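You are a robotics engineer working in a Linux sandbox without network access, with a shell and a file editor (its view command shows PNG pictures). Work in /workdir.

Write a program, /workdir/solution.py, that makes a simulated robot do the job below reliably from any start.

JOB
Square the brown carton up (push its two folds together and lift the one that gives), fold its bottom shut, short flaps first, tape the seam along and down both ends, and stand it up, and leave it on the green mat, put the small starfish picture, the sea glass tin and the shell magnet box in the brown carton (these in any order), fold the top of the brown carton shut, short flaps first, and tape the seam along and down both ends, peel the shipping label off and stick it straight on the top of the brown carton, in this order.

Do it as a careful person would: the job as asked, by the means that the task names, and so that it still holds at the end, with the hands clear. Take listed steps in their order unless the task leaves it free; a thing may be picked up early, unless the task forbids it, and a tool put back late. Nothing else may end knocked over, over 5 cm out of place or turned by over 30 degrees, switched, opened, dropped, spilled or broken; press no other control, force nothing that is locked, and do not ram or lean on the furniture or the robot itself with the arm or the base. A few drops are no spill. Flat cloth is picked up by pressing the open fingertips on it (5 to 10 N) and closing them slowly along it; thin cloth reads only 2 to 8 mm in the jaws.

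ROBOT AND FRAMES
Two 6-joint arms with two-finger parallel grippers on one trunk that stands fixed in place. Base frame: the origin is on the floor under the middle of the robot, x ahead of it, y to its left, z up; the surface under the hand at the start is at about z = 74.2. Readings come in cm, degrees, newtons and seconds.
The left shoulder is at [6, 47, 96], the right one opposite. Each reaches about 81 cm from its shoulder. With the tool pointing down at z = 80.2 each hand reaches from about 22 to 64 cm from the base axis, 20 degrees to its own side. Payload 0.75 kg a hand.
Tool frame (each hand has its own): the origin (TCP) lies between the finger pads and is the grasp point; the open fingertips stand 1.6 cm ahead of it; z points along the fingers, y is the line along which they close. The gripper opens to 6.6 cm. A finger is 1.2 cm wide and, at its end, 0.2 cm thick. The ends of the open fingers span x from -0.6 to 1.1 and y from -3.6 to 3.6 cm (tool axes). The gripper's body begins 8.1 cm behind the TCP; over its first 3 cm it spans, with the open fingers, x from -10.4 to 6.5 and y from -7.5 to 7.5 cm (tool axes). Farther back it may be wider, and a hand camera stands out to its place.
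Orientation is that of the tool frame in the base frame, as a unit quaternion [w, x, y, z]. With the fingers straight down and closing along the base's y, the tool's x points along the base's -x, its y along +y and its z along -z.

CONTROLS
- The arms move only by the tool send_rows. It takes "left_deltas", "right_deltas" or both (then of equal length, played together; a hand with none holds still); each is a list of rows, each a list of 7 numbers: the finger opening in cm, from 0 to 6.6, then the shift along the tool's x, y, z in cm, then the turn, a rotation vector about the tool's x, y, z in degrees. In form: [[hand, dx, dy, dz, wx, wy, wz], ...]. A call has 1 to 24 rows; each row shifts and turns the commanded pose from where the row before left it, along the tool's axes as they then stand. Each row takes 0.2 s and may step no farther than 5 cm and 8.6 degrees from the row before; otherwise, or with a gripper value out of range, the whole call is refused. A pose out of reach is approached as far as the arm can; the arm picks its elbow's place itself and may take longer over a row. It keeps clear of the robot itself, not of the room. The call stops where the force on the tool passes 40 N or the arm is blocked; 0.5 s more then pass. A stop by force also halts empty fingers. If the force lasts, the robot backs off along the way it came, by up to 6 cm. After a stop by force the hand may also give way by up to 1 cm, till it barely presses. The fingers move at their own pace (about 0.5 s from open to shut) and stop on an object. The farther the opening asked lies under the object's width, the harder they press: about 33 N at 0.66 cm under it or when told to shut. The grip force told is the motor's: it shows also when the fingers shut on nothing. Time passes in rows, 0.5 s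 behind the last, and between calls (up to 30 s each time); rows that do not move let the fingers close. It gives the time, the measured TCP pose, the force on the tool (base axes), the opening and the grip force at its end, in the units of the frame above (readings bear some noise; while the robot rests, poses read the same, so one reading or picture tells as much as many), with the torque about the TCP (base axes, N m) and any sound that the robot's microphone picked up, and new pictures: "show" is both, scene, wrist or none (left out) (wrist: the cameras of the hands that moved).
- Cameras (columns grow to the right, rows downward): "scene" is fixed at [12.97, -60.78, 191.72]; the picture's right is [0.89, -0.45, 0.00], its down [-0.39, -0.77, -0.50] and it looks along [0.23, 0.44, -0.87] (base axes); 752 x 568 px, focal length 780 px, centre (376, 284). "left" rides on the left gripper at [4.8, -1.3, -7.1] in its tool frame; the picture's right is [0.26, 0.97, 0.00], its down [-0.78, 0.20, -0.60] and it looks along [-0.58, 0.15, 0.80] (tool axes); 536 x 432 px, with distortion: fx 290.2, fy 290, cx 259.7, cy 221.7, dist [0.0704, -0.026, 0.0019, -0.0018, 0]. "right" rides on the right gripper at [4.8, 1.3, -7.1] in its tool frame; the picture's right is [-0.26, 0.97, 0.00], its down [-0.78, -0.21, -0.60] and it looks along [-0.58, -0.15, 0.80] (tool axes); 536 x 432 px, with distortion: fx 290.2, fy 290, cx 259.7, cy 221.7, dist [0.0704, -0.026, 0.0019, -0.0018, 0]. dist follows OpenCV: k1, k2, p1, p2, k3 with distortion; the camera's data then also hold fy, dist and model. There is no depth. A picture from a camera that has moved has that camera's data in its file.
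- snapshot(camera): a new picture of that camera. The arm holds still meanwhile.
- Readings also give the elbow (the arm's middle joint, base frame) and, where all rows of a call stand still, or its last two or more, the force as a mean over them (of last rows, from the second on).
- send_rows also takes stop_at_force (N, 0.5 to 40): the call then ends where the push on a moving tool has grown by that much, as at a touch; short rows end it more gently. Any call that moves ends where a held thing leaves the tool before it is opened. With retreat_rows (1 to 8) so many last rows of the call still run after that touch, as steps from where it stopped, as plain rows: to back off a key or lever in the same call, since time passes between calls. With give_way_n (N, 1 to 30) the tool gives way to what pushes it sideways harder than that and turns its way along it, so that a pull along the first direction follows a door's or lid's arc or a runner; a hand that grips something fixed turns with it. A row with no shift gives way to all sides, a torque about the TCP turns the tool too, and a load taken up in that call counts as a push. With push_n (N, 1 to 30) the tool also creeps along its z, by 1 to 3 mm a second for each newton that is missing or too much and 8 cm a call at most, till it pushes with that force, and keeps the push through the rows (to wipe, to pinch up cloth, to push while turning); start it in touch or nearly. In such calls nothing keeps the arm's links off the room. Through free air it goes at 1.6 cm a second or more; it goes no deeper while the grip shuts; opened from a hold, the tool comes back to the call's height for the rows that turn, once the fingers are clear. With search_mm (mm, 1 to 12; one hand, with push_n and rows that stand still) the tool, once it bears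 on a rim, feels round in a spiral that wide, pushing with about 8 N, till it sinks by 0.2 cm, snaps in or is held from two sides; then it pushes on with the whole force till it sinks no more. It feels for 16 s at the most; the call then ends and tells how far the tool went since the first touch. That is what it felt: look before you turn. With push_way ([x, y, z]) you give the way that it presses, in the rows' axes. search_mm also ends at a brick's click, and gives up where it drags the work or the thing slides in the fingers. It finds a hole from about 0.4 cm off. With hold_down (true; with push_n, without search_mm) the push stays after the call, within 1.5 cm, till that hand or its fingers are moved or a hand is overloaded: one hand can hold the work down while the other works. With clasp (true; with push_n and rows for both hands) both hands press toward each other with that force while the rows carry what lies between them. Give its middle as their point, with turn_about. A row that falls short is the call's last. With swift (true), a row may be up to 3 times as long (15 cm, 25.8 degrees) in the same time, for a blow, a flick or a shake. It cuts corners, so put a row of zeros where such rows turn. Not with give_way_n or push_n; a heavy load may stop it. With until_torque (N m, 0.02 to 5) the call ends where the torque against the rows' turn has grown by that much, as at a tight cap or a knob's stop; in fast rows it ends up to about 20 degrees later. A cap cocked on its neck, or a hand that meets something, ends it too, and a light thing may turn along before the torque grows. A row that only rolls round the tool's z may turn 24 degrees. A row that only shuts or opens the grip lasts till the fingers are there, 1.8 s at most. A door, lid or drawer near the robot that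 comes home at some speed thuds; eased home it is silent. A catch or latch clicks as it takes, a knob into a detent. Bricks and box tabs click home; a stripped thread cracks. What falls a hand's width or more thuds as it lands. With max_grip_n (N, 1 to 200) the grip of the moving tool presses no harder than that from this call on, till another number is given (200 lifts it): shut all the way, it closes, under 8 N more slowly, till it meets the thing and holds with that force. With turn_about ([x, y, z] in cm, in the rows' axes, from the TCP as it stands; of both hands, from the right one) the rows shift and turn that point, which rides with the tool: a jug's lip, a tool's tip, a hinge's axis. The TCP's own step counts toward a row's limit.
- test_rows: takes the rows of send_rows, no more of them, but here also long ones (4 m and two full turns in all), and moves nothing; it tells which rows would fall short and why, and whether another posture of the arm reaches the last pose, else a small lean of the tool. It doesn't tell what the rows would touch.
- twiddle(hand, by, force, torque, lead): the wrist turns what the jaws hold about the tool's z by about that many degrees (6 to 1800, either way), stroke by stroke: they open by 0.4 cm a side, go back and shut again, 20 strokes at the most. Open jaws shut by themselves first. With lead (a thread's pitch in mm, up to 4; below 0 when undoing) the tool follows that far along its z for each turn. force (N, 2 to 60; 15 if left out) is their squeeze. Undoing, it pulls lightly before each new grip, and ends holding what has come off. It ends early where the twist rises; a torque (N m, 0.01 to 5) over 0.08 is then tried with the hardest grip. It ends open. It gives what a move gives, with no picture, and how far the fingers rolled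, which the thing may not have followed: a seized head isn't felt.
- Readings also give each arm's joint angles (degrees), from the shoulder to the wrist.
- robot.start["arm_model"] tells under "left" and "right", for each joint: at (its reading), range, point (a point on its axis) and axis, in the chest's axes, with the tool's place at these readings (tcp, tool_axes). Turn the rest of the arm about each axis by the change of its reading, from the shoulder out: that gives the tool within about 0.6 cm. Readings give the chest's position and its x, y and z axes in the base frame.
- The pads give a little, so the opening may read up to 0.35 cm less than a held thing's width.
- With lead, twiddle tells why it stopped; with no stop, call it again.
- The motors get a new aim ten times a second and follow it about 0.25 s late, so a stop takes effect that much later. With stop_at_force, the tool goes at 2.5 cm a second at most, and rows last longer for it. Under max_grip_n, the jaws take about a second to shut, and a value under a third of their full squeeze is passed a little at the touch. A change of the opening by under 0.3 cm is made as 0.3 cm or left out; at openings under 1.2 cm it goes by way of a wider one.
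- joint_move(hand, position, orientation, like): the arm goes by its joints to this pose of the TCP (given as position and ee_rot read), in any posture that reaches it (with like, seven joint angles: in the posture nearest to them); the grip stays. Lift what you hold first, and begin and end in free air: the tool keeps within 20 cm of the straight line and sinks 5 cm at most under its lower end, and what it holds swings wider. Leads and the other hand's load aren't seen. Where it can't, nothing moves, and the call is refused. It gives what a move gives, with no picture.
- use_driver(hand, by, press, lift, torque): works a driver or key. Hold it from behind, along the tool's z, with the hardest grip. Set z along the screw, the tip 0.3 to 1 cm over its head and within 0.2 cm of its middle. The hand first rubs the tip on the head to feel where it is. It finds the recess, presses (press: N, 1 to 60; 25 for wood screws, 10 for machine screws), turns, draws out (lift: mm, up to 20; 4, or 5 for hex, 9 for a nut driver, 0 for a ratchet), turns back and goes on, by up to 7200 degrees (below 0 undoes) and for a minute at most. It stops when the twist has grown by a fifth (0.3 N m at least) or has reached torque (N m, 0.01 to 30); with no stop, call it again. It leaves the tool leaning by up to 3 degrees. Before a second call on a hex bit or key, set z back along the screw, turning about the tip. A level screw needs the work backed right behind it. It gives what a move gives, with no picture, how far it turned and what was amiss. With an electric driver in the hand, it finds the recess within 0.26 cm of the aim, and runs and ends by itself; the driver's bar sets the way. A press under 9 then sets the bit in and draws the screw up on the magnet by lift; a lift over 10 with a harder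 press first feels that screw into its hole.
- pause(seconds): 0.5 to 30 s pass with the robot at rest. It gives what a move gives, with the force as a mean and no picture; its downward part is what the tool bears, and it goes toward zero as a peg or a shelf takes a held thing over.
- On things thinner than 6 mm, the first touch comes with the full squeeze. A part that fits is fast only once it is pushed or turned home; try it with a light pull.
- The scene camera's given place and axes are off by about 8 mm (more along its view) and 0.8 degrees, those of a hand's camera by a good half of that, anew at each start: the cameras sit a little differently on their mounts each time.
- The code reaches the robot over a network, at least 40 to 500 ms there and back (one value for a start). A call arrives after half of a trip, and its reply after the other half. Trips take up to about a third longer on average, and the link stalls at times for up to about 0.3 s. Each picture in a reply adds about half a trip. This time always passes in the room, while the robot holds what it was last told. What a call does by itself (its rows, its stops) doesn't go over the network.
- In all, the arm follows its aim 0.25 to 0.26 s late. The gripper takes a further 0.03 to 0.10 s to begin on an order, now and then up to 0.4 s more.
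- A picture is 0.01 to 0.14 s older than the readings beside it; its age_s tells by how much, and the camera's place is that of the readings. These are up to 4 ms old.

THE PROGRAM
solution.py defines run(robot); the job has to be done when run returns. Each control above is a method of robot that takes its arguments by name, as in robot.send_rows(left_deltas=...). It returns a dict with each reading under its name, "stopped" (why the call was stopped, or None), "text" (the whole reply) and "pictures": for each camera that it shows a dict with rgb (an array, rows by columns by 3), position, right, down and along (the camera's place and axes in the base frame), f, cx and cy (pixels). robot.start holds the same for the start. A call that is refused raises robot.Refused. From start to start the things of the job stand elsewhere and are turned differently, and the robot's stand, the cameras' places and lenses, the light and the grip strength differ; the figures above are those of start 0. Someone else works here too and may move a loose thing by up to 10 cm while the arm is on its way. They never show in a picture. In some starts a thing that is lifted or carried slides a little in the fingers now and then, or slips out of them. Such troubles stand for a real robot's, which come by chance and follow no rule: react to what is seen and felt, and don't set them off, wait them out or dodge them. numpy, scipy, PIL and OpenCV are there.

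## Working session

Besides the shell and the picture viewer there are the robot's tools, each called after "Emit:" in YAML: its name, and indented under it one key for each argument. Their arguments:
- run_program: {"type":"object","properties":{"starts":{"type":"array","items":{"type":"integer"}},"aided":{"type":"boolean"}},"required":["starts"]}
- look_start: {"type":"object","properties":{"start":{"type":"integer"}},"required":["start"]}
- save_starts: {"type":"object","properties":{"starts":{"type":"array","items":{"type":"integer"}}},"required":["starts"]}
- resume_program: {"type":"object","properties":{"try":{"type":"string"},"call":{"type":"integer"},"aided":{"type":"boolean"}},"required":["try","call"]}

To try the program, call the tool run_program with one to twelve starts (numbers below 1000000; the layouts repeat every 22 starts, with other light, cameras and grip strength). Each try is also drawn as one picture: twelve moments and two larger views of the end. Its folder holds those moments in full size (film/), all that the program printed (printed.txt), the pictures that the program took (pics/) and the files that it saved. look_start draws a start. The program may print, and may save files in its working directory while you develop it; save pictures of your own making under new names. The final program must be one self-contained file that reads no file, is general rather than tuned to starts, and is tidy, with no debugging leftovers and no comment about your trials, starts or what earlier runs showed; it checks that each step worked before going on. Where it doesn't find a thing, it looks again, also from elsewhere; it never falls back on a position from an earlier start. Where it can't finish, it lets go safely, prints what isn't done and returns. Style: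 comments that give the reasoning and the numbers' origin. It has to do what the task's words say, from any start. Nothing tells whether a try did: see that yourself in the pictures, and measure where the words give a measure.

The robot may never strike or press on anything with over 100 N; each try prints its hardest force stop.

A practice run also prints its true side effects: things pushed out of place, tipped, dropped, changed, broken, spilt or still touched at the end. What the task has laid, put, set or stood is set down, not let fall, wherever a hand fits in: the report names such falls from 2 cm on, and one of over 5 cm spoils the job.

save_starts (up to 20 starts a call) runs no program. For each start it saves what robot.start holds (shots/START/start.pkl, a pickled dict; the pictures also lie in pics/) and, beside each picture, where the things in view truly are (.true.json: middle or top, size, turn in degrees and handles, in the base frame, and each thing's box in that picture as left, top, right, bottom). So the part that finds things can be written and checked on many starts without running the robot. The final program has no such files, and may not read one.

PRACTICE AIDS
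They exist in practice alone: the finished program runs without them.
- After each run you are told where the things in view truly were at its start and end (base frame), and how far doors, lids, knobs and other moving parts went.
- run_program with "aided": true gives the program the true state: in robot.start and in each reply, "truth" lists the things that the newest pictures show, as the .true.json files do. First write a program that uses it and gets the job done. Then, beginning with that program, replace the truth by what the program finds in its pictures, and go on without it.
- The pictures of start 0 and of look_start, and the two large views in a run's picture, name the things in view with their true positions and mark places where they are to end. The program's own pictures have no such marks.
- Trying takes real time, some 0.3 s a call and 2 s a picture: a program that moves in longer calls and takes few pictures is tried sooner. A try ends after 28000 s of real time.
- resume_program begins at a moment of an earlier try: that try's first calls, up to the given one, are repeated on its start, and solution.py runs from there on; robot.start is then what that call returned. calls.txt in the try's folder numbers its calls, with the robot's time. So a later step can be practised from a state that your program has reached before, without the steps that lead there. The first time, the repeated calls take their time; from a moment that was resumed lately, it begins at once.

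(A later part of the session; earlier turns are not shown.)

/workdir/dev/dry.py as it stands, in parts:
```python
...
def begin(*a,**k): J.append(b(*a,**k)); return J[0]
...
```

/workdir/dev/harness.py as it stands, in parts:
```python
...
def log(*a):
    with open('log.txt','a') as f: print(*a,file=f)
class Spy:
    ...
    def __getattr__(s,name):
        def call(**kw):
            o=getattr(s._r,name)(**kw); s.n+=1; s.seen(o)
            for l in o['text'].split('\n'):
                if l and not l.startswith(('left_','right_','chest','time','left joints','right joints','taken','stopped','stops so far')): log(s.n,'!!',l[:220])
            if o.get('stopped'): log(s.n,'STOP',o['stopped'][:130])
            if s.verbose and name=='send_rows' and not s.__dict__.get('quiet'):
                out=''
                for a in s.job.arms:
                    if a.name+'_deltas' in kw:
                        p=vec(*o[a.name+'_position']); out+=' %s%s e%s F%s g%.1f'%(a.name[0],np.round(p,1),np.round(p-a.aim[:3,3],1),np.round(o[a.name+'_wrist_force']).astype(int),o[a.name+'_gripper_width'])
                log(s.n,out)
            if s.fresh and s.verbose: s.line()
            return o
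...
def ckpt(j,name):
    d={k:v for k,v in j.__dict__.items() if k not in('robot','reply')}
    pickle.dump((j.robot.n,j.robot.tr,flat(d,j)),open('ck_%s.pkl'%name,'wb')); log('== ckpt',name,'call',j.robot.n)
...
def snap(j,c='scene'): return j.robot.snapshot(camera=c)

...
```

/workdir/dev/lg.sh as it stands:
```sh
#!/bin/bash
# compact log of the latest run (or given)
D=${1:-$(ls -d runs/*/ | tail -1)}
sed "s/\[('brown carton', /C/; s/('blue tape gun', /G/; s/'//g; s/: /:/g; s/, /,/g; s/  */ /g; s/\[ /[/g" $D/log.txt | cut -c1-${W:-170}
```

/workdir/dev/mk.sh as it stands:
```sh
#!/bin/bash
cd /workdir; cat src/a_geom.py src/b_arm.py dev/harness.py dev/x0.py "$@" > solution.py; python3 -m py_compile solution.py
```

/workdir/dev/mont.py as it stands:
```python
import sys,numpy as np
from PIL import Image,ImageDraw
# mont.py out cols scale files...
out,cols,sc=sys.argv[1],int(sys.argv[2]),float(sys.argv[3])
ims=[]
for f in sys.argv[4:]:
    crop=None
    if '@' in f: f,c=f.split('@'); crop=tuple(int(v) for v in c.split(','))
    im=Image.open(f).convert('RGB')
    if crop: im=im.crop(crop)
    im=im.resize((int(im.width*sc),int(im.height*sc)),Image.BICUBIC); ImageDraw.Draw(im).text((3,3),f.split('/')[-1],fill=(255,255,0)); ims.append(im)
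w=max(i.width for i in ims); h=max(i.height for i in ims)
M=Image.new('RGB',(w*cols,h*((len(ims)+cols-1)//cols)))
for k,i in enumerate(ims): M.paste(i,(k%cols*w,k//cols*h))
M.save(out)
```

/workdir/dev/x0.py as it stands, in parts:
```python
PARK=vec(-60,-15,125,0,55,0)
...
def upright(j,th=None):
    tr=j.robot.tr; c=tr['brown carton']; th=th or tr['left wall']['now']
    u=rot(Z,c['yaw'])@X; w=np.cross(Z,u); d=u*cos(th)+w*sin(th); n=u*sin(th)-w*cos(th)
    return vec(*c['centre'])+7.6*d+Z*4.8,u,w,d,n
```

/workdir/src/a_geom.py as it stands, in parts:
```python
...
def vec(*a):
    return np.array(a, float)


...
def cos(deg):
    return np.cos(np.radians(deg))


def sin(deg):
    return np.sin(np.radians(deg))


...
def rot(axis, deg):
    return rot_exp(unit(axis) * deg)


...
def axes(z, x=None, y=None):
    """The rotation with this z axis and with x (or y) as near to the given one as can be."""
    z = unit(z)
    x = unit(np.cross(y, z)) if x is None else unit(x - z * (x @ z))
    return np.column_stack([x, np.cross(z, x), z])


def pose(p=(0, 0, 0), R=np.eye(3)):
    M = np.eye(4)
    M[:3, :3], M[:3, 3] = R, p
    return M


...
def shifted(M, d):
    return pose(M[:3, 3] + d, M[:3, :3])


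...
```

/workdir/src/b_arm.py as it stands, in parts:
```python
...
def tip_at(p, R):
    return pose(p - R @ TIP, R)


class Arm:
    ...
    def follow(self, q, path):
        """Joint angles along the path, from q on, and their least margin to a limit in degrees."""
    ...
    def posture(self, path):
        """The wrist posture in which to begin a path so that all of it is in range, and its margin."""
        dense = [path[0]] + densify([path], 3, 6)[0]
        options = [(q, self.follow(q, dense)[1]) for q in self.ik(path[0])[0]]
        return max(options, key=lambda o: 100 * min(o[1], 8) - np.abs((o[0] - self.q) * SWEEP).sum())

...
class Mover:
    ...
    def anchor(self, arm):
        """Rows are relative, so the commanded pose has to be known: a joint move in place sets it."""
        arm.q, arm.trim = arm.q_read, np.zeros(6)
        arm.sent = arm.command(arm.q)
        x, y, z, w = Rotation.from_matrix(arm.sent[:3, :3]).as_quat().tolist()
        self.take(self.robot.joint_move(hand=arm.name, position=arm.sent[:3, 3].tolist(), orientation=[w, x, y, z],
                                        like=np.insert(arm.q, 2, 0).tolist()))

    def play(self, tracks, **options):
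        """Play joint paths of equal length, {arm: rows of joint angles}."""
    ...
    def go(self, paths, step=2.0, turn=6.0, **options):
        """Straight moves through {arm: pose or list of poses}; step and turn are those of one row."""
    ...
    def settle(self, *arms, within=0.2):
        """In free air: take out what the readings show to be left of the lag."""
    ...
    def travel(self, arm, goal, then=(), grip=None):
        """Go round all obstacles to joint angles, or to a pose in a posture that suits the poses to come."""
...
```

```bash
cd /workdir && python3 dev/mont.py tmp/m.png 3 0.9 runs/026_start7/pics/069_scene.png@150,100,650,500 runs/026_start7/pics/073_scene.png@150,100,650,500 runs/026_start7/pics/077_scene.png@150,100,650,500 runs/026_start7/pics/078_scene.png@150,100,650,500 runs/026_start7/pics/084_scene.png@150,100,650,500 runs/026_start7/pics/077_left.png
```

```text
(no output)
```

View /workdir/tmp/m.png

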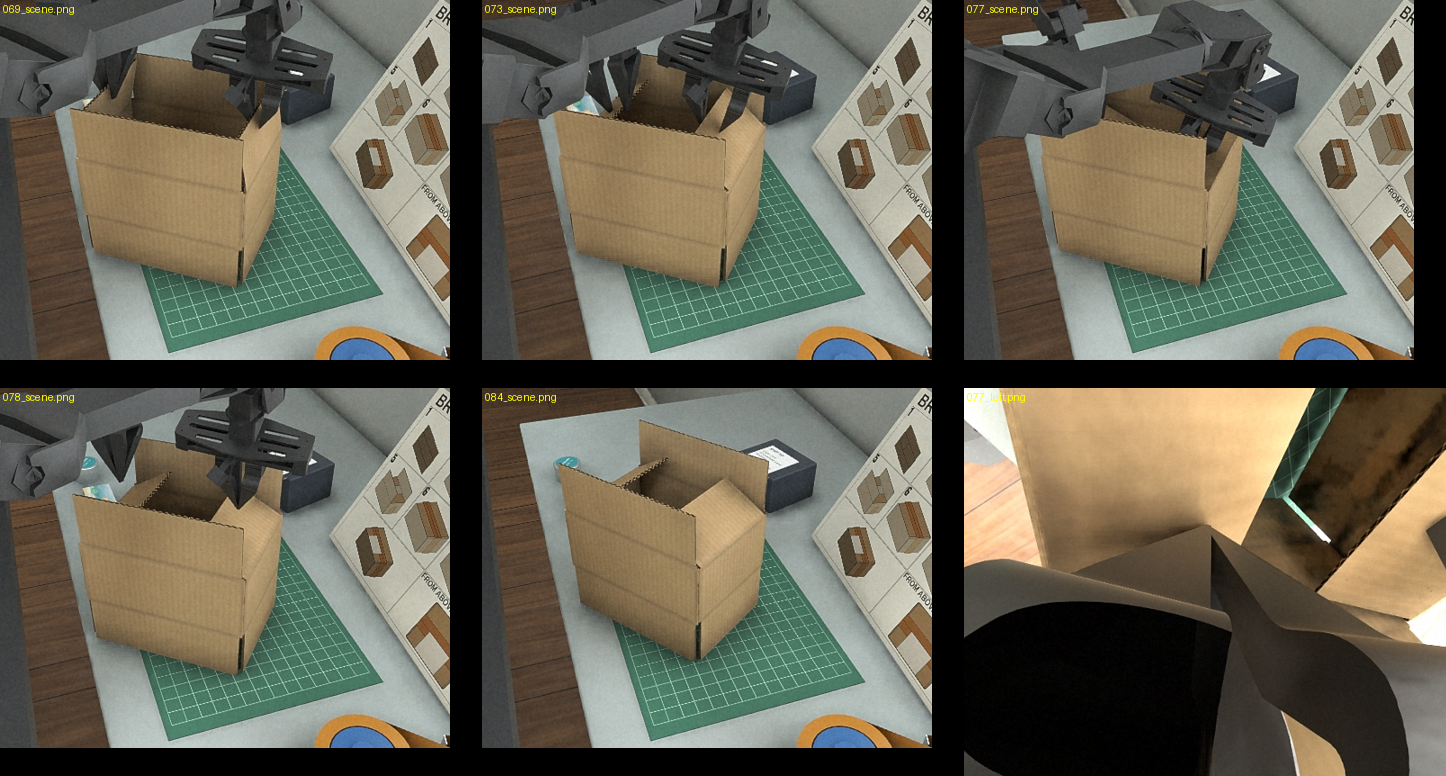

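```bash
cd /workdir && cat > dev/x3.py <<'EOF'
def run(robot):
    j=begin(robot,Job); L,R=j.arms
    for a in j.arms: a.grip=0; j.anchor(a)
    O,u,w,d,n=upright(j)
    j.go({a:shifted(a.aim,Z*5-a.side*u*2) for a in j.arms})
    j.boxes=[(pose(O-Z*4.8,axes(Z,x=u)),vec(11.5,8,12.3))]
    def P(arm,a,r=5.0,back=0.3,up=0):
        s=arm.side; m=-w*s; h=O-m*7.5
        t=np.interp(a,(0,90),(50,35))
        z=-Z*cos(t)+m*sin(t)
        return tip_at(h+(Z*cos(a)+m*sin(a))*r+(Z*sin(a)-m*cos(a))*back+Z*up,axes(z,x=m*sx[s]))
    sx={}
    for arm in j.arms:
        res={}
        for k in (1,-1):
            sx[arm.side]=k; res[k]=arm.posture([P(arm,a) for a in (0,45,90)])[1]
        log(arm.name,res); sx[arm.side]=1 if res[1]>5 else -1
    j.travel(R,PARK)
    for arm in j.arms: j.travel(arm,P(arm,0,back=3),then=[P(arm,a) for a in (0,45,90)],grip=6.6)
    j.settle(L,R); snap(j); ckpt(j,'prelong')
    for a in (0,10,20,30,45,60,75,90):
        j.go({arm:[P(arm,a)] for arm in j.arms},0.5,show='scene')
    ckpt(j,'long')
    j.go({arm:[P(arm,a) for a in (70,50,30,10)] for arm in j.arms},1,show='scene')
EOF
dev/mk.sh dev/x3.py
```

```text
(no output)
```

Emit:
resume_program:
  try: "026_start7"
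  call: 59
  aided: true

```text
start 7: the program crashed; ended at 151 s after 5 calls; force stops 0; side effects: none; picture: runs/027_start7/film.png
truly, at the start (base frame, cm): brown carton middle [47.6, -3.5, 74.4], turned -98.0 degrees; green mat top [47.8, -6.5, 74.2], turned -90.0 degrees; small starfish picture middle [34.0, 24.7, 75.6], turned -88.0 degrees; brown carton inside top [43.4, -2.9, 82.0], turned -98.0 degrees; sea glass tin middle [33.1, 36.7, 75.8], turned 51.0 degrees; shell magnet box middle [43.6, 24.9, 75.6], turned -105.0 degrees; shipping label middle [67.3, 18.4, 81.5], turned -74.0 degrees; brown carton left bottom flap middle [39.9, 1.1, 75.0], turned to 0.0 degrees (shut 90.0, open 0.0); brown carton back bottom flap middle [37.0, -17.1, 75.3], turned to 0.0 degrees (shut 90.0, open 0.0); brown carton front bottom flap middle [39.0, -2.3, 74.4], turned to 0.0 degrees (shut 90.0, open 0.0); brown carton right bottom flap middle [36.9, -20.7, 74.6], turned to -0.0 degrees (shut 90.0, open 0.0); brown carton left wall middle [48.1, 0.0, 75.0], turned to 2.0 degrees (shut 90.0, open 0.0); brown carton back wall middle [45.5, -18.3, 75.3], turned to 178.0 degrees (shut 90.0, open 0.0); brown carton right wall middle [45.0, -21.8, 74.6], turned to 2.0 degrees (shut 90.0, open 0.0); brown carton left top flap middle [56.2, -1.1, 75.0], turned to 0.0 degrees (shut 90.0, open 0.0); label feeder middle [69.8, 19.1, 77.7], turned -74.0 degrees
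truly, at the end (base frame, cm): brown carton middle [35.9, -14.9, 86.6], turned -37.0 degrees; small starfish picture middle [34.0, 24.7, 75.6], turned -88.0 degrees; brown carton inside top [40.6, -8.8, 90.8], turned -37.0 degrees; sea glass tin middle [33.1, 36.7, 75.8], turned 51.0 degrees; shipping label middle [67.3, 18.4, 81.5], turned -74.0 degrees; brown carton left bottom flap middle [34.5, -4.3, 93.1], turned to 57.6 degrees (shut 90.0, open 0.0); brown carton front bottom flap middle [35.9, -15.0, 95.2], turned to -1.4 degrees (shut 90.0, open 0.0); brown carton back bottom flap middle [45.9, -3.1, 95.2], turned to -1.4 degrees (shut 90.0, open 0.0); brown carton left wall middle [32.0, -2.2, 86.6], turned to 87.3 degrees (shut 90.0, open 0.0); brown carton back wall middle [45.8, -3.1, 86.6], turned to 92.7 degrees (shut 90.0, open 0.0); brown carton right bottom flap middle [47.2, -13.7, 92.8], turned to 62.7 degrees (shut 90.0, open 0.0); brown carton left top flap middle [32.0, -2.2, 78.4], turned to 0.0 degrees (shut 90.0, open 0.0); brown carton right wall middle [49.8, -15.8, 86.6], turned to 87.3 degrees (shut 90.0, open 0.0); brown carton front top flap middle [35.9, -14.9, 78.0], turned to 0.3 degrees (shut 90.0, open 0.0); brown carton right top flap middle [49.7, -15.8, 78.4], turned to -0.0 degrees (shut 90.0, open 0.0)
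truly, parts that move: brown carton left bottom flap turns from 90 (shut) to 0 (open) degrees: 0 at the start, -2 to 112.7 on the way, 57.6 at the end; brown carton back bottom flap turns from 90 (shut) to 0 (open) degrees: 0 at the start, -2 to 0.7 on the way, -1.4 at the end; brown carton front bottom flap turns from 90 (shut) to 0 (open) degrees: 0 at the start, -2 to 0.4 on the way, -1.4 at the end; brown carton right bottom flap turns from 90 (shut) to 0 (open) degrees: -0 at the start, -0.4 to 114.1 on the way, 62.7 at the end; brown carton left wall turns from 90 (shut) to 0 (open) degrees: 2 at the start, 2 to 90.4 on the way, 87.3 at the end; brown carton back wall turns from 90 (shut) to 0 (open) degrees: 178 at the start, 89.6 to 178 on the way, 92.7 at the end; brown carton right wall turns from 90 (shut) to 0 (open) degrees: 2 at the start, 2 to 90.4 on the way, 87.3 at the end; brown carton left top flap turns from 90 (shut) to 0 (open) degrees: 0 at the start, 0 to 0 on the way, 0 at the end
Traceback (most recent call last):
  File "solution.py", line 479, in run
    for arm in j.arms: j.travel(arm,P(arm,0,back=3),then=[P(arm,a) for a in (0,45,90)],grip=6.6)
                       ~~~~~~~~^^^^^^^^^^^^^^^^^^^^^^^^^^^^^^^^^^^^^^^^^^^^^^^^^^^^^^^^^^^^^^^^^
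  File "solution.py", line 415, in g
    try: return f(s,*a,**k)
                ~^^^^^^^^^^
  File "solution.py", line 345, in travel
    raise Trouble("the path is out of the %s arm's range" % arm.name)
<run_path>.Trouble: the path is out of the left arm's range
```

```bash
cd /workdir && dev/lg.sh; ls runs/027*/pics | grep png
```

```text
 lb:58 lw:87 rb:63 C[35.9,-14.9,86.6],-37.0,90)]
3 l[32.4 -2.2 102.3] e[0.1 0. -1.1] F[0 -1 0] g0.0 r[48.4 -14.8 102.8] e[-0.1 -0.1 -0.7] F[-5 -3 -1] g0.0
left {1:np.float64(-14.566733797484908),-1:np.float64(-15.157542868467004)}
right {1:np.float64(11.066534420619348),-1:np.float64(48.35303973875972)}
082_left.png
082_right.png
082_scene.png
```

```bash
cd /workdir && cat > dev/x3.py <<'EOF'
def run(robot):
    j=begin(robot,Job); L,R=j.arms
    for a in j.arms: a.grip=0; j.anchor(a)
    O,u,w,d,n=upright(j)
    j.go({a:shifted(a.aim,Z*5-a.side*u*2) for a in j.arms})
    j.boxes=[(pose(O-Z*4.8,axes(Z,x=u)),vec(11.5,8,12.3))]
    def P(arm,a,r=5.5,back=0.5,up=0):
        s=arm.side; m=-w*s; h=O-m*7.5
        t=np.interp(a,(0,90),(45,40))
        z=-Z*cos(t)+(rot(Z,60 if s>0 else 0)@m)*sin(t)
        return tip_at(h+(Z*cos(a)+m*sin(a))*r+(Z*sin(a)-m*cos(a))*back+Z*up,axes(z,x=Z*sx[s]))
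    sx={}
    for arm in j.arms:
        res={}
        for k in (1,-1):
            sx[arm.side]=k; res[k]=arm.posture([P(arm,a,back=b) for a,b in ((0,3),(45,0),(90,0))])[1]
        log(arm.name,res); sx[arm.side]=1 if res[1]>5 and arm is R else -1
    j.travel(R,PARK)
    for arm in j.arms: j.travel(arm,P(arm,0,back=3),then=[P(arm,a) for a in (0,45,90)],grip=0)
    j.settle(L,R); snap(j); ckpt(j,'prelong')
    for a in (0,10,20,30,45,60,75,90):
        j.go({arm:[P(arm,a)] for arm in j.arms},0.5,show='scene')
    ckpt(j,'long')
    j.go({arm:[P(arm,a) for a in (70,50,30,10)] for arm in j.arms},1,show='scene')
EOF
dev/mk.sh dev/x3.py
```

```text
(no output)
```

Emit:
resume_program:
  try: "026_start7"
  call: 59
  aided: true

```text
start 7: the program crashed; ended at 171 s after 17 calls; force stops 0; side effects: order carton front bottom is still touched; order carton back bottom is still touched; picture: runs/028_start7/film.png
truly, at the start (base frame, cm): brown carton middle [47.6, -3.5, 74.4], turned -98.0 degrees; green mat top [47.8, -6.5, 74.2], turned -90.0 degrees; small starfish picture middle [34.0, 24.7, 75.6], turned -88.0 degrees; brown carton inside top [43.4, -2.9, 82.0], turned -98.0 degrees; sea glass tin middle [33.1, 36.7, 75.8], turned 51.0 degrees; shell magnet box middle [43.6, 24.9, 75.6], turned -105.0 degrees; shipping label middle [67.3, 18.4, 81.5], turned -74.0 degrees; brown carton left bottom flap middle [39.9, 1.1, 75.0], turned to 0.0 degrees (shut 90.0, open 0.0); brown carton back bottom flap middle [37.0, -17.1, 75.3], turned to 0.0 degrees (shut 90.0, open 0.0); brown carton front bottom flap middle [39.0, -2.3, 74.4], turned to 0.0 degrees (shut 90.0, open 0.0); brown carton right bottom flap middle [36.9, -20.7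, 74.6], turned to -0.0 degrees (shut 90.0, open 0.0); brown carton left wall middle [48.1, 0.0, 75.0], turned to 2.0 degrees (shut 90.0, open 0.0); brown carton back wall middle [45.5, -18.3, 75.3], turned to 178.0 degrees (shut 90.0, open 0.0); brown carton right wall middle [45.0, -21.8, 74.6], turned to 2.0 degrees (shut 90.0, open 0.0); brown carton left top flap middle [56.2, -1.1, 75.0], turned to 0.0 degrees (shut 90.0, open 0.0); label feeder middle [69.8, 19.1, 77.7], turned -74.0 degrees
truly, at the end (base frame, cm): brown carton middle [39.7, -13.1, 86.9], turned -43.0 degrees; small starfish picture middle [34.0, 24.7, 75.6], turned -88.0 degrees; shipping label middle [67.3, 18.4, 81.5], turned -74.0 degrees; brown carton front bottom flap middle [40.0, -12.8, 95.5], turned to 3.8 degrees (shut 90.0, open 0.0); brown carton back bottom flap middle [50.1, -2.1, 95.2], turned to 5.2 degrees (shut 90.0, open 0.0); brown carton left bottom flap middle [39.2, -2.0, 93.2], turned to 57.7 degrees (shut 90.0, open 0.0); brown carton back wall middle [50.2, -1.9, 86.6], turned to 90.4 degrees (shut 90.0, open 0.0); brown carton right bottom flap middle [50.7, -12.7, 92.9], turned to 62.8 degrees (shut 90.0, open 0.0); brown carton left wall middle [36.8, 0.1, 86.7], turned to 89.6 degrees (shut 90.0, open 0.0); brown carton front top flap middle [39.5, -13.3, 78.2], turned to -1.3 degrees (shut 90.0, open 0.0); brown carton right wall middle [53.1, -15.2, 86.7], turned to 89.6 degrees (shut 90.0, open 0.0); brown carton back top flap middle [49.9, -2.3, 78.0], turned to 4.5 degrees (shut 90.0, open 0.0); brown carton left top flap middle [36.7, 0.0, 78.5], turned to 0.0 degrees (shut 90.0, open 0.0); brown carton right top flap middle [53.0, -15.3, 78.5], turned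 to -0.0 degrees (shut 90.0, open 0.0); label feeder middle [69.8, 19.1, 77.7], turned -74.0 degrees; blue tape gun middle [49.0, -42.3, 76.9], turned 17.0 degrees
truly, parts that move: brown carton left bottom flap turns from 90 (shut) to 0 (open) degrees: 0 at the start, 0 to 57.9 on the way, 57.7 at the end; brown carton back bottom flap turns from 90 (shut) to 0 (open) degrees: 0 at the start, -1.4 to 5.4 on the way, 5.2 at the end; brown carton front bottom flap turns from 90 (shut) to 0 (open) degrees: 0 at the start, -1.4 to 4.7 on the way, 3.8 at the end; brown carton right bottom flap turns from 90 (shut) to 0 (open) degrees: -0 at the start, -0 to 62.8 on the way, 62.8 at the end; brown carton left wall turns from 90 (shut) to 0 (open) degrees: 2 at the start, 2 to 89.7 on the way, 89.6 at the end; brown carton back wall turns from 90 (shut) to 0 (open) degrees: 178 at the start, 90.3 to 178 on the way, 90.4 at the end; brown carton right wall turns from 90 (shut) to 0 (open) degrees: 2 at the start, 2 to 89.7 on the way, 89.6 at the end; brown carton left top flap turns from 90 (shut) to 0 (open) degrees: 0 at the start, 0 to 0 on the way, 0 at the end
Traceback (most recent call last):
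  File "solution.py", line 482, in run
    j.go({arm:[P(arm,a)] for arm in j.arms},0.5,show='scene')
    ~~~~^^^^^^^^^^^^^^^^^^^^^^^^^^^^^^^^^^^^^^^^^^^^^^^^^^^^^
  File "solution.py", line 318, in go
    self.play(tracks, **options)
    ~~~~~~~~~^^^^^^^^^^^^^^^^^^^
  File "solution.py", line 301, in play
    raise Trouble("the arm was stopped: " + stopped)
<run_path>.Trouble: the arm was stopped: stopped in row 3 (left hand): the arm was blocked (hand on something outside); the commanded pose is now the measured one
```

```bash
cd /workdir && dev/lg.sh; ls runs/028*/pics | grep png
```

```text
 lb:58 lw:87 rb:63 C[35.9,-14.9,86.6],-37.0,90)]
3 l[32.5 -2.2 102.2] e[0.1 0. -1.2] F[-1 0 -1] g0.0 r[48.4 -14.8 102.8] e[-0.1 -0.1 -0.7] F[-5 -3 -1] g0.0
left {1:np.float64(17.602683980352253),-1:np.float64(32.663281016840074)}
right {1:np.float64(18.025026004055775),-1:np.float64(47.76581370037107)}
== ckpt prelong call 11
12 l[45.3 -1.5 98.6] e[0.1 0.3 0.4] F[-4 6 0] g0.0 r[35. -16.6 98.3] e[-0.1 -0.1 0.5] F[-3 -3 0] g0.0
 lb:58 lw:88 rb:63 C[36.0,-15.0,86.6],-38.0,90)]
13 l[45.6 -1.8 98.6] e[0.9 0.8 0.4] F[1 9 0] g0.0 r[35.4 -15.9 98.2] e[-0.4 -0.2 0.3] F[-7 -8 0] g0.0
 bb:5 fb:4 lb:58 lw:90 rb:63 C[36.7,-15.0,86.6],-39.0,90)]
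14 l[46.2 -1.4 98.6] e[2.2 1.9 0.5] F[4 16 1] g0.0 r[35.8 -15.4 97.8] e[-0.5 -0.4 0.1] F[-12 -13 0] g0.0
 bb:5 fb:5 lb:58 lw:90 rb:63 C[37.3,-14.7,86.6],-39.0,90)]
15 l[47.2 -1.2 98.6] e[3.7 2.9 0.9] F[8 18 1] g0.0 r[36.3 -14.8 97.4] e[-0.6 -0.5 0. ] F[-16 -18 3] g0.0
 bb:5 fb:5 ft:-3 lb:58 lw:90 rb:63 C[37.8,-14.1,86.6],-41.0,90)]
16 l[48.4 -0.7 98.6] e[5.6 4.4 1.6] F[11 20 6] g0.0 r[36.9 -13.7 96.7] e[-0.7 -0.5 0. ] F[-18 -20 4] g0.0
 bb:5 bt:4 fb:5 ft:-5 lb:58 lw:90 rb:63 C[38.6,-13.2,86.6],-44.0,90)]
17 STOP stopped in row 3 (left hand):the arm was blocked (hand on something outside); the commanded pose is now the measured one
17 l[49.5 -0.2 98.6] e[7.3 5.6 2.6] F[2 0 3] g0.0 r[37.4 -13.1 95.6] e[-0.8 -0.7 -0. ] F[-2 -1 -1] g0.0
 bb:5 bt:5 fb:4 lb:58 lw:90 rb:63 C[39.5,-13.0,86.9],-44.0,91)]
083_left.png
083_right.png
083_scene.png
096_scene.png
097_scene.png
098_scene.png
099_scene.png
100_scene.png
101_scene.png
102_scene.png
```

```bash
cd /workdir && python3 - <<'EOF'
s=open('dev/harness.py').read()
s=s.replace("""            if o.get('stopped'):""","""            if name=='send_rows' and not o.get('stopped'):
                with open('jd.txt','a') as f:
                    for a in s.job.arms:
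                        if a.name+'_deltas' in kw: print(a.side,*a.follow(a.q,[a.sent])[0][0],*np.delete(o[a.name+'_joint angles'],2),*o[a.name+'_wrist_force'],*o[a.name+'_torque'],file=f)
            if o.get('stopped'):""")
open('dev/harness.py','w').write(s)
EOF
cat >> dev/x0.py <<'EOF'
def insist(j,arms,gain=0.8,n=2,lim=8,**kw):
    for _ in range(n):
        for a in arms: a.trim=np.clip(a.trim+gain*(a.q-a.q_read),-lim,lim)
        j.play({a:[a.q]*2 for a in arms},**kw)
EOF
cat > dev/x3.py <<'EOF'
def run(robot):
    j=begin(robot,Job); L,R=j.arms
    for a in j.arms: a.grip=0; j.anchor(a)
    O,u,w,d,n=upright(j); j.O,j.u,j.w=O,u,w
    def P(arm,a,r=4.5,up=0):
        s=arm.side; h=O-s*u*11-Z*0.4-s*w*2.3; m=u*s
        t=12; side=-s*22
        z=-Z*cos(t)+m*sin(t)+w*sin(side)
        return tip_at(h+(Z*cos(a)+m*sin(a))*r+(Z*sin(a)-m*cos(a))*0.3+Z*up,axes(z,x=s*w))
    j.go({arm:[P(arm,50),P(arm,70),P(arm,90)] for arm in j.arms},0.7,show='scene')
    for a in (100,115,130,140,150):
        j.go({arm:[P(arm,a)] for arm in j.arms},0.5); insist(j,j.arms,n=1,show='both' if a==150 else 'scene')
    for a in j.arms: a.trim*=0
    j.go({arm:[P(arm,a) for a in (130,110,90,60,30)] for arm in j.arms},1,show='scene')
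    j.go({a:shifted(a.aim,Z*7-a.side*u*3) for a in j.arms},show='scene')
    j.boxes=[(pose(O-Z*4.8,axes(Z,x=u)),vec(11.5,8,12.3))]
    ckpt(j,'short')
EOF
dev/mk.sh dev/x3.py
```

```text
(no output)
```

Emit:
resume_program:
  try: "026_start7"
  call: 59
  aided: true

```text
start 7: the program ran to its end; ended at 163 s after 15 calls; force stops 0; side effects: none; picture: runs/029_start7/film.png
truly, at the start (base frame, cm): brown carton middle [47.6, -3.5, 74.4], turned -98.0 degrees; green mat top [47.8, -6.5, 74.2], turned -90.0 degrees; small starfish picture middle [34.0, 24.7, 75.6], turned -88.0 degrees; brown carton inside top [43.4, -2.9, 82.0], turned -98.0 degrees; sea glass tin middle [33.1, 36.7, 75.8], turned 51.0 degrees; shell magnet box middle [43.6, 24.9, 75.6], turned -105.0 degrees; shipping label middle [67.3, 18.4, 81.5], turned -74.0 degrees; brown carton left bottom flap middle [39.9, 1.1, 75.0], turned to 0.0 degrees (shut 90.0, open 0.0); brown carton back bottom flap middle [37.0, -17.1, 75.3], turned to 0.0 degrees (shut 90.0, open 0.0); brown carton front bottom flap middle [39.0, -2.3, 74.4], turned to 0.0 degrees (shut 90.0, open 0.0); brown carton right bottom flap middle [36.9, -20.7, 74.6], turned to -0.0 degrees (shut 90.0, open 0.0); brown carton left wall middle [48.1, 0.0, 75.0], turned to 2.0 degrees (shut 90.0, open 0.0); brown carton back wall middle [45.5, -18.3, 75.3], turned to 178.0 degrees (shut 90.0, open 0.0); brown carton right wall middle [45.0, -21.8, 74.6], turned to 2.0 degrees (shut 90.0, open 0.0); brown carton left top flap middle [56.2, -1.1, 75.0], turned to 0.0 degrees (shut 90.0, open 0.0); label feeder middle [69.8, 19.1, 77.7], turned -74.0 degrees
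truly, at the end (base frame, cm): brown carton middle [36.3, -15.2, 86.6], turned -36.0 degrees; shipping label middle [67.3, 18.4, 81.5], turned -74.0 degrees; brown carton left bottom flap middle [35.0, -4.9, 91.5], turned to 82.4 degrees (shut 90.0, open 0.0); brown carton right bottom flap middle [47.1, -13.4, 90.8], turned to 92.9 degrees (shut 90.0, open 0.0); brown carton front bottom flap middle [36.2, -15.3, 95.2], turned to -1.4 degrees (shut 90.0, open 0.0); brown carton back bottom flap middle [45.9, -3.1, 95.2], turned to -1.4 degrees (shut 90.0, open 0.0); brown carton left wall middle [32.1, -2.5, 86.6], turned to 87.4 degrees (shut 90.0, open 0.0); brown carton right wall middle [50.1, -15.8, 86.6], turned to 87.4 degrees (shut 90.0, open 0.0); brown carton back wall middle [45.9, -3.2, 86.6], turned to 92.6 degrees (shut 90.0, open 0.0); brown carton left top flap middle [32.1, -2.5, 78.4], turned to 0.0 degrees (shut 90.0, open 0.0); brown carton right top flap middle [50.1, -15.8, 78.4], turned to -0.0 degrees (shut 90.0, open 0.0); brown carton front top flap middle [36.3, -15.1, 78.0], turned to 0.5 degrees (shut 90.0, open 0.0); brown carton back top flap middle [45.9, -3.2, 78.0], turned to 0.2 degrees (shut 90.0, open 0.0); carton leaflet middle [78.7, -18.6, 87.3], turned -94.0 degrees; blue tape gun middle [49.0, -42.3, 76.9], turned 17.0 degrees
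truly, parts that move: brown carton left bottom flap turns from 90 (shut) to 0 (open) degrees: 0 at the start, 0 to 140.1 on the way, 82.4 at the end; brown carton back bottom flap turns from 90 (shut) to 0 (open) degrees: 0 at the start, -1.5 to 0 on the way, -1.4 at the end; brown carton front bottom flap turns from 90 (shut) to 0 (open) degrees: 0 at the start, -1.5 to 0 on the way, -1.4 at the end; brown carton right bottom flap turns from 90 (shut) to 0 (open) degrees: -0 at the start, -0 to 141.4 on the way, 92.9 at the end; brown carton left wall turns from 90 (shut) to 0 (open) degrees: 2 at the start, 2 to 87.4 on the way, 87.4 at the end; brown carton back wall turns from 90 (shut) to 0 (open) degrees: 178 at the start, 92.6 to 178 on the way, 92.6 at the end; brown carton right wall turns from 90 (shut) to 0 (open) degrees: 2 at the start, 2 to 87.4 on the way, 87.4 at the end; brown carton left top flap turns from 90 (shut) to 0 (open) degrees: 0 at the start, 0 to 0 on the way, 0 at the end
```

```bash
cd /workdir && dev/lg.sh; ls runs/029*/pics | grep png
```

```text
 lb:58 lw:87 rb:63 C[35.9,-14.9,86.6],-37.0,90)]
3 l[33.9 -6.5 92.6] e[-0.2 0. -0.3] F[-1 0 3] g0.0 r[47.6 -11.9 92.7] e[0.2 -0.3 -0.2] F[1 0 4] g0.0
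 lb:97 lw:87 rb:99 C[36.3,-15.2,86.6],-35.0,90)]
4 l[34. -6.6 92.1] e[-0.1 -0.1 0. ] F[0 -1 5] g0.0 r[47.5 -11.8 92. ] e[0.1 -0.2 -0.1] F[0 -1 4] g0.0
 lb:103 lw:87 rb:108 C[36.3,-15.2,86.6],-35.0,90)]
5 l[34. -6.6 92. ] e[-0.1 -0. -0. ] F[-1 -1 2] g0.0 r[47.3 -11.6 91.9] e[-0.1 -0. -0.2] F[1 0 3] g0.0
 lb:104 lw:87 rb:108 C[36.3,-15.2,86.6],-35.0,90)]
6 l[33.9 -6.4 90.7] e[0. -0. -0.3] F[3 -5 4] g0.0 r[47.4 -11.7 90.8] e[-0.2 0.1 -0.1] F[-1 -1 4] g0.0
 lb:120 lw:87 rb:118 C[36.3,-15.2,86.6],-35.0,90)]
7 l[34. -6.3 90.6] e[0.1 0.1 -0.4] F[1 -3 2] g0.0 r[47.5 -11.7 90.7] e[-0.2 0.1 -0.2] F[-2 0 4] g0.0
 lb:121 lw:87 rb:120 C[36.3,-15.2,86.6],-35.0,90)]
8 l[33.6 -5.8 90. ] e[0.2 0.2 0.1] F[4 -7 3] g0.0 r[47.9 -12. 89.9] e[-0.2 0.2 0. ] F[-1 1 5] g0.0
 lb:129 lw:87 rb:131 C[36.2,-15.1,86.6],-35.0,90)]
9 l[33.6 -5.8 89.9] e[0.1 0.2 0.1] F[3 -2 1] g0.0 r[48. -12. 89.7] e[-0.1 0.1 -0.2] F[-1 2 3] g0.0
 lb:130 lw:87 rb:134 C[36.2,-15.0,86.6],-35.0,90)]
10 l[33.1 -5.6 89.3] e[0. 0.1 0. ] F[4 -6 1] g0.0 r[48.3 -12.4 89.2] e[-0.2 -0. -0.1] F[-4 -1 4] g0.0
 lb:140 lw:87 rb:141 C[36.1,-15.1,86.6],-35.0,90)]
11 l[33.1 -5.6 89.4] e[0. 0.1 0.1] F[4 -3 1] g0.0 r[48.4 -12.4 89.2] e[-0.1 0.1 -0.1] F[-4 1 2] g0.0
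 lb:140 lw:86 rb:141 C[36.1,-15.0,86.6],-35.0,90)]
12 l[33.1 -5.4 89.4] e[0.6 -0.1 0.6] F[10 -10 4] g0.0 r[48.6 -12.1 89.2] e[-0.4 0.7 0.4] F[-10 2 5] g0.0
 bt:2 lb:140 lw:86 rb:141 C[36.2,-14.8,86.6],-35.0,90)]
13 l[33.1 -5.3 89.4] e[0.6 0. 0.6] F[14 -12 5] g0.0 r[48.6 -12. 89.2] e[-0.4 0.8 0.4] F[-11 4 5] g0.0
 bt:2 ft:-2 lb:139 lw:86 rb:141 C[36.3,-14.7,86.6],-35.0,90)]
14 l[32.2 -4.9 95.5] e[0.1 0.1 -1.1] F[4 -6 1] g0.0 r[49.4 -13.3 96. ] e[-0.1 -0.2 -0.6] F[-3 -2 -1] g0.0
 lb:82 lw:87 rb:93 C[36.3,-15.2,86.6],-36.0,90)]
15 l[29.8 -3.1 102.4] e[0.1 0.1 -1.1] F[0 0 -2] g0.0 r[51.7 -15. 103. ] e[-0.1 -0.1 -0.6] F[-4 -2 -2] g0.0
== ckpt short call 15
083_left.png
083_right.png
083_scene.png
086_scene.png
088_scene.png
090_scene.png
092_scene.png
094_scene.png
096_left.png
096_right.png
096_scene.png
097_scene.png
098_scene.png
```

```bash
cd /workdir && tail -2 runs/029_start7/calls.txt && cat > dev/x3.py <<'EOF'
def run(robot):
    j=begin(robot,Job,'029_start7','short'); L,R=j.arms; j.robot.n=74
    O,u,w,d,n=upright(j); j.O,j.u,j.w=O,u,w
    def P(arm,a,r=5.5,back=0.5,up=0):
        s=arm.side; m=-w*s; h=O-m*7.5
        t=np.interp(a,(0,90),(45,40))
        z=-Z*cos(t)+(rot(Z,60 if s>0 else 0)@m)*sin(t)
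        return tip_at(h+(Z*cos(a)+m*sin(a))*r+(Z*sin(a)-m*cos(a))*back+Z*up,axes(z,x=Z*(-1 if s>0 else 1)))
    j.travel(R,PARK)
    for arm in j.arms: j.travel(arm,P(arm,0,back=3),then=[P(arm,a) for a in (0,45,90)],grip=0)
    j.settle(L,R); snap(j); ckpt(j,'prelong')
    for a in (0,10,20,30,45,60,75,90):
        j.go({arm:[P(arm,a)] for arm in j.arms},0.5,show='scene')
    ckpt(j,'long')
    j.go({arm:[P(arm,a) for a in (70,50,30,10)] for arm in j.arms},1,show='scene')
    ckpt(j,'released')
EOF
dev/mk.sh dev/x3.py
```

```text
73 161.3 s send_rows
74 162.9 s send_rows
```

Emit:
resume_program:
  try: "029_start7"
  call: 74
  aided: true

```text
start 7: the program ran to its end; ended at 194 s after 17 calls; force stops 0; side effects: none; picture: runs/030_start7/film.png
truly, at the start (base frame, cm): brown carton middle [47.6, -3.5, 74.4], turned -98.0 degrees; green mat top [47.8, -6.5, 74.2], turned -90.0 degrees; small starfish picture middle [34.0, 24.7, 75.6], turned -88.0 degrees; brown carton inside top [43.4, -2.9, 82.0], turned -98.0 degrees; sea glass tin middle [33.1, 36.7, 75.8], turned 51.0 degrees; shell magnet box middle [43.6, 24.9, 75.6], turned -105.0 degrees; shipping label middle [67.3, 18.4, 81.5], turned -74.0 degrees; brown carton left bottom flap middle [39.9, 1.1, 75.0], turned to 0.0 degrees (shut 90.0, open 0.0); brown carton back bottom flap middle [37.0, -17.1, 75.3], turned to 0.0 degrees (shut 90.0, open 0.0); brown carton front bottom flap middle [39.0, -2.3, 74.4], turned to 0.0 degrees (shut 90.0, open 0.0); brown carton right bottom flap middle [36.9, -20.7, 74.6], turned to -0.0 degrees (shut 90.0, open 0.0); brown carton left wall middle [48.1, 0.0, 75.0], turned to 2.0 degrees (shut 90.0, open 0.0); brown carton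 back wall middle [45.5, -18.3, 75.3], turned to 178.0 degrees (shut 90.0, open 0.0); brown carton right wall middle [45.0, -21.8, 74.6], turned to 2.0 degrees (shut 90.0, open 0.0); brown carton left top flap middle [56.2, -1.1, 75.0], turned to 0.0 degrees (shut 90.0, open 0.0); label feeder middle [69.8, 19.1, 77.7], turned -74.0 degrees
truly, at the end (base frame, cm): brown carton middle [36.8, -14.5, 86.6], turned -40.0 degrees; small starfish picture middle [34.0, 24.7, 75.6], turned -88.0 degrees; brown carton inside top [41.7, -8.6, 90.8], turned -40.0 degrees; shipping label middle [67.3, 18.4, 81.5], turned -74.0 degrees; brown carton back bottom flap middle [45.2, -4.5, 94.4], turned to 37.7 degrees (shut 90.0, open 0.0); brown carton front bottom flap middle [38.4, -12.6, 94.3], turned to 40.4 degrees (shut 90.0, open 0.0); brown carton left bottom flap middle [36.1, -3.8, 91.3], turned to 85.9 degrees (shut 90.0, open 0.0); brown carton back wall middle [46.7, -2.7, 86.6], turned to 90.0 degrees (shut 90.0, open 0.0); brown carton right bottom flap middle [47.3, -13.4, 91.3], turned to 86.0 degrees (shut 90.0, open 0.0); brown carton left wall middle [33.2, -1.4, 86.6], turned to 90.0 degrees (shut 90.0, open 0.0); brown carton right wall middle [50.3, -15.8, 86.6], turned to 90.0 degrees (shut 90.0, open 0.0); brown carton front top flap middle [36.8, -14.4, 78.0], turned to 1.8 degrees (shut 90.0, open 0.0); brown carton right top flap middle [50.3, -15.8, 78.4], turned to -0.0 degrees (shut 90.0, open 0.0); blue tape gun middle [49.0, -42.3, 76.9], turned 17.0 degrees; label feeder middle [69.8, 19.1, 77.7], turned -74.0 degrees; carton leaflet middle [78.7, -18.6, 87.3], turned -94.0 degrees
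truly, parts that move: brown carton left bottom flap turns from 90 (shut) to 0 (open) degrees: 0 at the start, 0 to 140.1 on the way, 85.9 at the end; brown carton back bottom flap turns from 90 (shut) to 0 (open) degrees: 0 at the start, -1.5 to 75.8 on the way, 37.7 at the end; brown carton front bottom flap turns from 90 (shut) to 0 (open) degrees: 0 at the start, -1.5 to 81.8 on the way, 40.4 at the end; brown carton right bottom flap turns from 90 (shut) to 0 (open) degrees: -0 at the start, -0 to 141.4 on the way, 86 at the end; brown carton left wall turns from 90 (shut) to 0 (open) degrees: 2 at the start, 2 to 90 on the way, 90 at the end; brown carton back wall turns from 90 (shut) to 0 (open) degrees: 178 at the start, 90 to 178 on the way, 90 at the end; brown carton right wall turns from 90 (shut) to 0 (open) degrees: 2 at the start, 2 to 90 on the way, 90 at the end; brown carton left top flap turns from 90 (shut) to 0 (open) degrees: 0 at the start, 0 to 0 on the way, 0 at the end
```

```bash
cd /workdir && dev/lg.sh; ls runs/030*/pics | grep png
```

```text
 lb:82 lw:87 rb:93 C[36.3,-15.2,86.6],-36.0,90)]
== ckpt prelong call 82
83 l[45.3 -1.7 98.9] e[-0. 0.3 0.7] F[-2 5 -1] g0.0 r[35.7 -17. 98.2] e[0.1 -0.2 0.3] F[-2 -4 -1] g0.0
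 bb:2 fb:2 lb:82 lw:88 rb:85 C[36.3,-15.1,86.6],-36.0,90)]
84 l[45.2 -2.1 98.9] e[0.4 0.6 0.7] F[-2 6 1] g0.0 r[36.1 -16.3 98.1] e[-0. -0.3 0.3] F[-4 -5 -1] g0.0
 bb:8 fb:6 lb:82 lw:88 rb:84 C[36.5,-14.9,86.6],-37.0,90)]
85 l[45.2 -2.4 98.8] e[0.9 1.1 0.7] F[1 9 1] g0.0 r[36.7 -15.6 98. ] e[-0. -0.3 0.3] F[-5 -6 0] g0.0
 bb:14 fb:13 lb:83 lw:89 rb:84 C[36.7,-14.7,86.6],-39.0,90)]
86 l[44.8 -3.1 98.5] e[1.1 1.2 0.8] F[0 11 0] g0.0 r[37.2 -14.8 97.8] e[-0.1 -0.3 0.4] F[-6 -7 1] g0.0
 bb:22 fb:19 lb:83 lw:89 rb:84 C[37.0,-14.5,86.6],-40.0,90)]
87 l[45.1 -3.4 98.3] e[2.1 1.9 1.3] F[1 15 4] g0.0 r[38. -14. 97.4] e[0. -0.5 0.8] F[-9 -11 6] g0.0
 bb:27 fb:28 lb:84 lw:90 rb:84 C[37.3,-14.2,86.6],-42.0,90)]
88 l[43.5 -5.2 97.3] e[1.1 0.9 1.4] F[1 9 2] g0.0 r[38.8 -13. 96.3] e[0.2 -0.3 0.7] F[-5 -7 3] g0.0
 bb:50 fb:48 lb:87 lw:90 rb:87 C[37.1,-14.4,86.6],-41.0,90)]
89 l[43. -5.9 96.1] e[1. 0.7 1.4] F[-2 9 2] g0.0 r[39.3 -12.4 95.4] e[0.4 -0.3 1. ] F[-4 -8 7] g0.0
 bb:64 fb:63 lb:88 lw:90 rb:88 C[37.2,-14.3,86.6],-41.0,90)]
90 l[42.7 -6.4 94.9] e[0.8 0.5 1.7] F[-1 7 4] g0.0 r[39.6 -12. 94.1] e[0.4 -0.2 1.2] F[-2 -7 7] g0.0
 bb:76 fb:82 lb:89 lw:90 rb:89 C[37.1,-14.4,86.6],-41.0,90)]
== ckpt long call 90
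91 l[44.5 -2.8 98.6] e[-0.3 -0.1 0.4] F[4 -5 0] g0.0 r[36.3 -16.1 98.1] e[0.1 -0.1 0.2] F[2 2 -1] g0.0
 bb:38 fb:40 ft:2 lb:86 lw:90 rb:86 C[36.8,-14.5,86.6],-40.0,90)]
== ckpt released call 91
101_scene.png
110_scene.png
111_scene.png
112_scene.png
113_scene.png
114_scene.png
115_scene.png
116_scene.png
117_scene.png
118_scene.png
119_scene.png
```

```bash
cd /workdir && cat dev/ikgun.py; cat dev/e5.py dev/e6.py; ls runs/009_start7/pics runs/010_start7/pics runs/011_start7/pics runs/008_start7/pics | grep -v json | tr '\n' ' '
```

```text
import sys; sys.path.insert(0,'dev')
from lib import *
def gun(p,head,phi):
    t=rot(Z,head)@X; R=np.column_stack([-Z,-t,np.cross(-Z,-t)])@rot(Z,-phi)
    return T(np.asarray(p)-R@RO,R)
for flip in (0,180):
  for al in (0,20,37,60,80):
    H=T([-5.5,-1.7,0],rot(Y,-al)@DOWN@rot(Z,flip))
    for W in ((42,-6),):
        out=[]
        for hd in range(0,360,15):
            t=rot(Z,hd)@X; w=99
            for z in (84.3,91.5):
                c=V(*W,z)
                path=dense([gun(c-t*12.2-Z*5,hd,40)@H,gun(c-t*12.2+Z*1.2,hd,10)@H,gun(c-t*9+Z*1.2,hd,-10)@H,gun(c+t*11+Z*1.2,hd,-20)@H,gun(c+t*12.2,hd,-80)@H,gun(c+t*12.2-Z*5,hd,-80)@H])
                w=min(w,max(follow('right',q,path)[1] for q in ik('right',path[0])[0]))
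            if w>0: out.append('%d:%d'%(hd,w))
        print(flip,al,W,' '.join(out))
def run(robot):
    b=resume(robot,'008_start7',8)
    H=T([-5.5,-1.7,-0.3],rot(Y,-38)@DOWN)@T([0,0,0.5])
    def gun(p,head,phi):
        t=rot(Z,head)@X; R=np.column_stack([-Z,-t,np.cross(-Z,-t)])@rot(Z,-phi)
        return T(np.asarray(p)-R@RO,R)@H
    hd=172
    t=rot(Z,hd)@X; p=V(48.1,0,75.2+1.2)-t*1
    def pic():
        b.snap('scene'); g=b.tr['blue tape gun']; f=V(*g['centre'])-g['handles'][0]; l=-t; l=unit(l-f*(l@f)/(f@f))
        R=np.column_stack([unit(f),l,np.cross(unit(f),l)])@rot(Z,-10.04); r=ap(T(g['centre'],R),RO); log('roller',r); return r
    b.go(left=T([36,35,100],DOWN))
    b.go(right=gun(p+Z*10,hd,-15),step=3,turn=5)
    b.go(right=gun(p+Z*3,hd,-15),step=1); r=pic(); p[:2]-=(r-p)[:2]
    b.go(right=gun(p+Z*3,hd,-15),step=1); pic()
    b.go(right=gun(p-Z*1.5,hd,-15),step=0.5); pic()
    p=p-Z*1.5
    b.go(right=gun(p+t*4,hd,-15),step=0.5,turn=2); pic()
    b.go(right=gun(p+t*9,hd,-15),step=0.5,turn=2); pic()
    b.go(right=gun(p+t*9+Z*7,hd,-15),step=0.5,turn=2); pic()
    b.go(left=look('left',[50,20,90],[46,0,77],-Z),show='wrist')
def run(robot):
    b=resume(robot,'007_start7',17)
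    C=cframe(b); u,v=C[:3,0],C[:3,1]
    P=lambda *a: ap(C,V(*a))
    def R(t): return frame(-Z*np.cos(np.radians(t))+u*np.sin(np.radians(t)),x=-v)
    tip=lambda h: ap(inv(C),ap(b.pose(h),TIP))
    log(tip('left'),tip('right'))
    def L(be,pre=0.5): 
        a=np.radians(be); return at(P(11-22.3*np.cos(a)+pre,0,22.3*np.sin(a)+1),R(45+be/4))
    def Rr(be): return at(P(11,0,14.0),R(-45-be/4))
    for be in (6,12,20,28,36,42,47):
        b.go(left=L(be),right=Rr(be),step=0.6,turn=3,show='scene',tag=str(be)); log('      ',tip('left'),tip('right'))
    b.pause(5)
    for be in (30,15,5,0):
        b.go(left=L(be,0),right=Rr(be),step=0.6,turn=3,show='scene',tag=str(be))
    b.go(right=sh(b.cmd['right'],u*3),step=0.5); b.go(right=sh(b.cmd['right'],u*8+Z*4),left=sh(b.cmd['left'],-u*5+Z*6),step=1,show='scene')
    b.pause(25); b.snap('scene')
runs/008_start7/pics: 000_left.png 000_right.png 000_scene.png 001_left.png 001_right.png 001_scene.png 004_right.png 005_right.png 007_right.png 008_right.png 008_scene.png 012_right.png 012_scene.png 013_left.png 014_left.png  runs/009_start7/pics: 014_right.png 014_scene.png 015_left.png 015_right.png 015_scene.png 018_left.png 020_left.png 023_left.png 025_left.png 027_left.png 029_left.png 032_left.png 034_left.png 035_scene.png  runs/010_start7/pics: 014_left.png 014_right.png 014_scene.png 017_left.png 018_scene.png 020_left.png 021_scene.png 023_left.png 024_scene.png 026_left.png 027_scene.png 029_left.png 030_scene.png 032_left.png 033_scene.png 035_left.png 036_scene.png 038_left.png 039_scene.png  runs/011_start7/pics: 015_left.png 015_right.png 015_scene.png 018_left.png 019_scene.png 021_left.png 022_scene.png 024_left.png 025_scene.png 027_left.png 028_scene.png 030_left.png 031_scene.png 033_left.png 034_scene.png 036_left.png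 037_scene.png 
```

```bash
cd /workdir && python3 dev/mont.py tmp/m.png 3 1.0 runs/008_start7/pics/004_right.png runs/008_start7/pics/005_right.png runs/008_start7/pics/007_right.png runs/009_start7/pics/020_left.png runs/009_start7/pics/025_left.png runs/011_start7/pics/036_left.png
```

```text
(no output)
```

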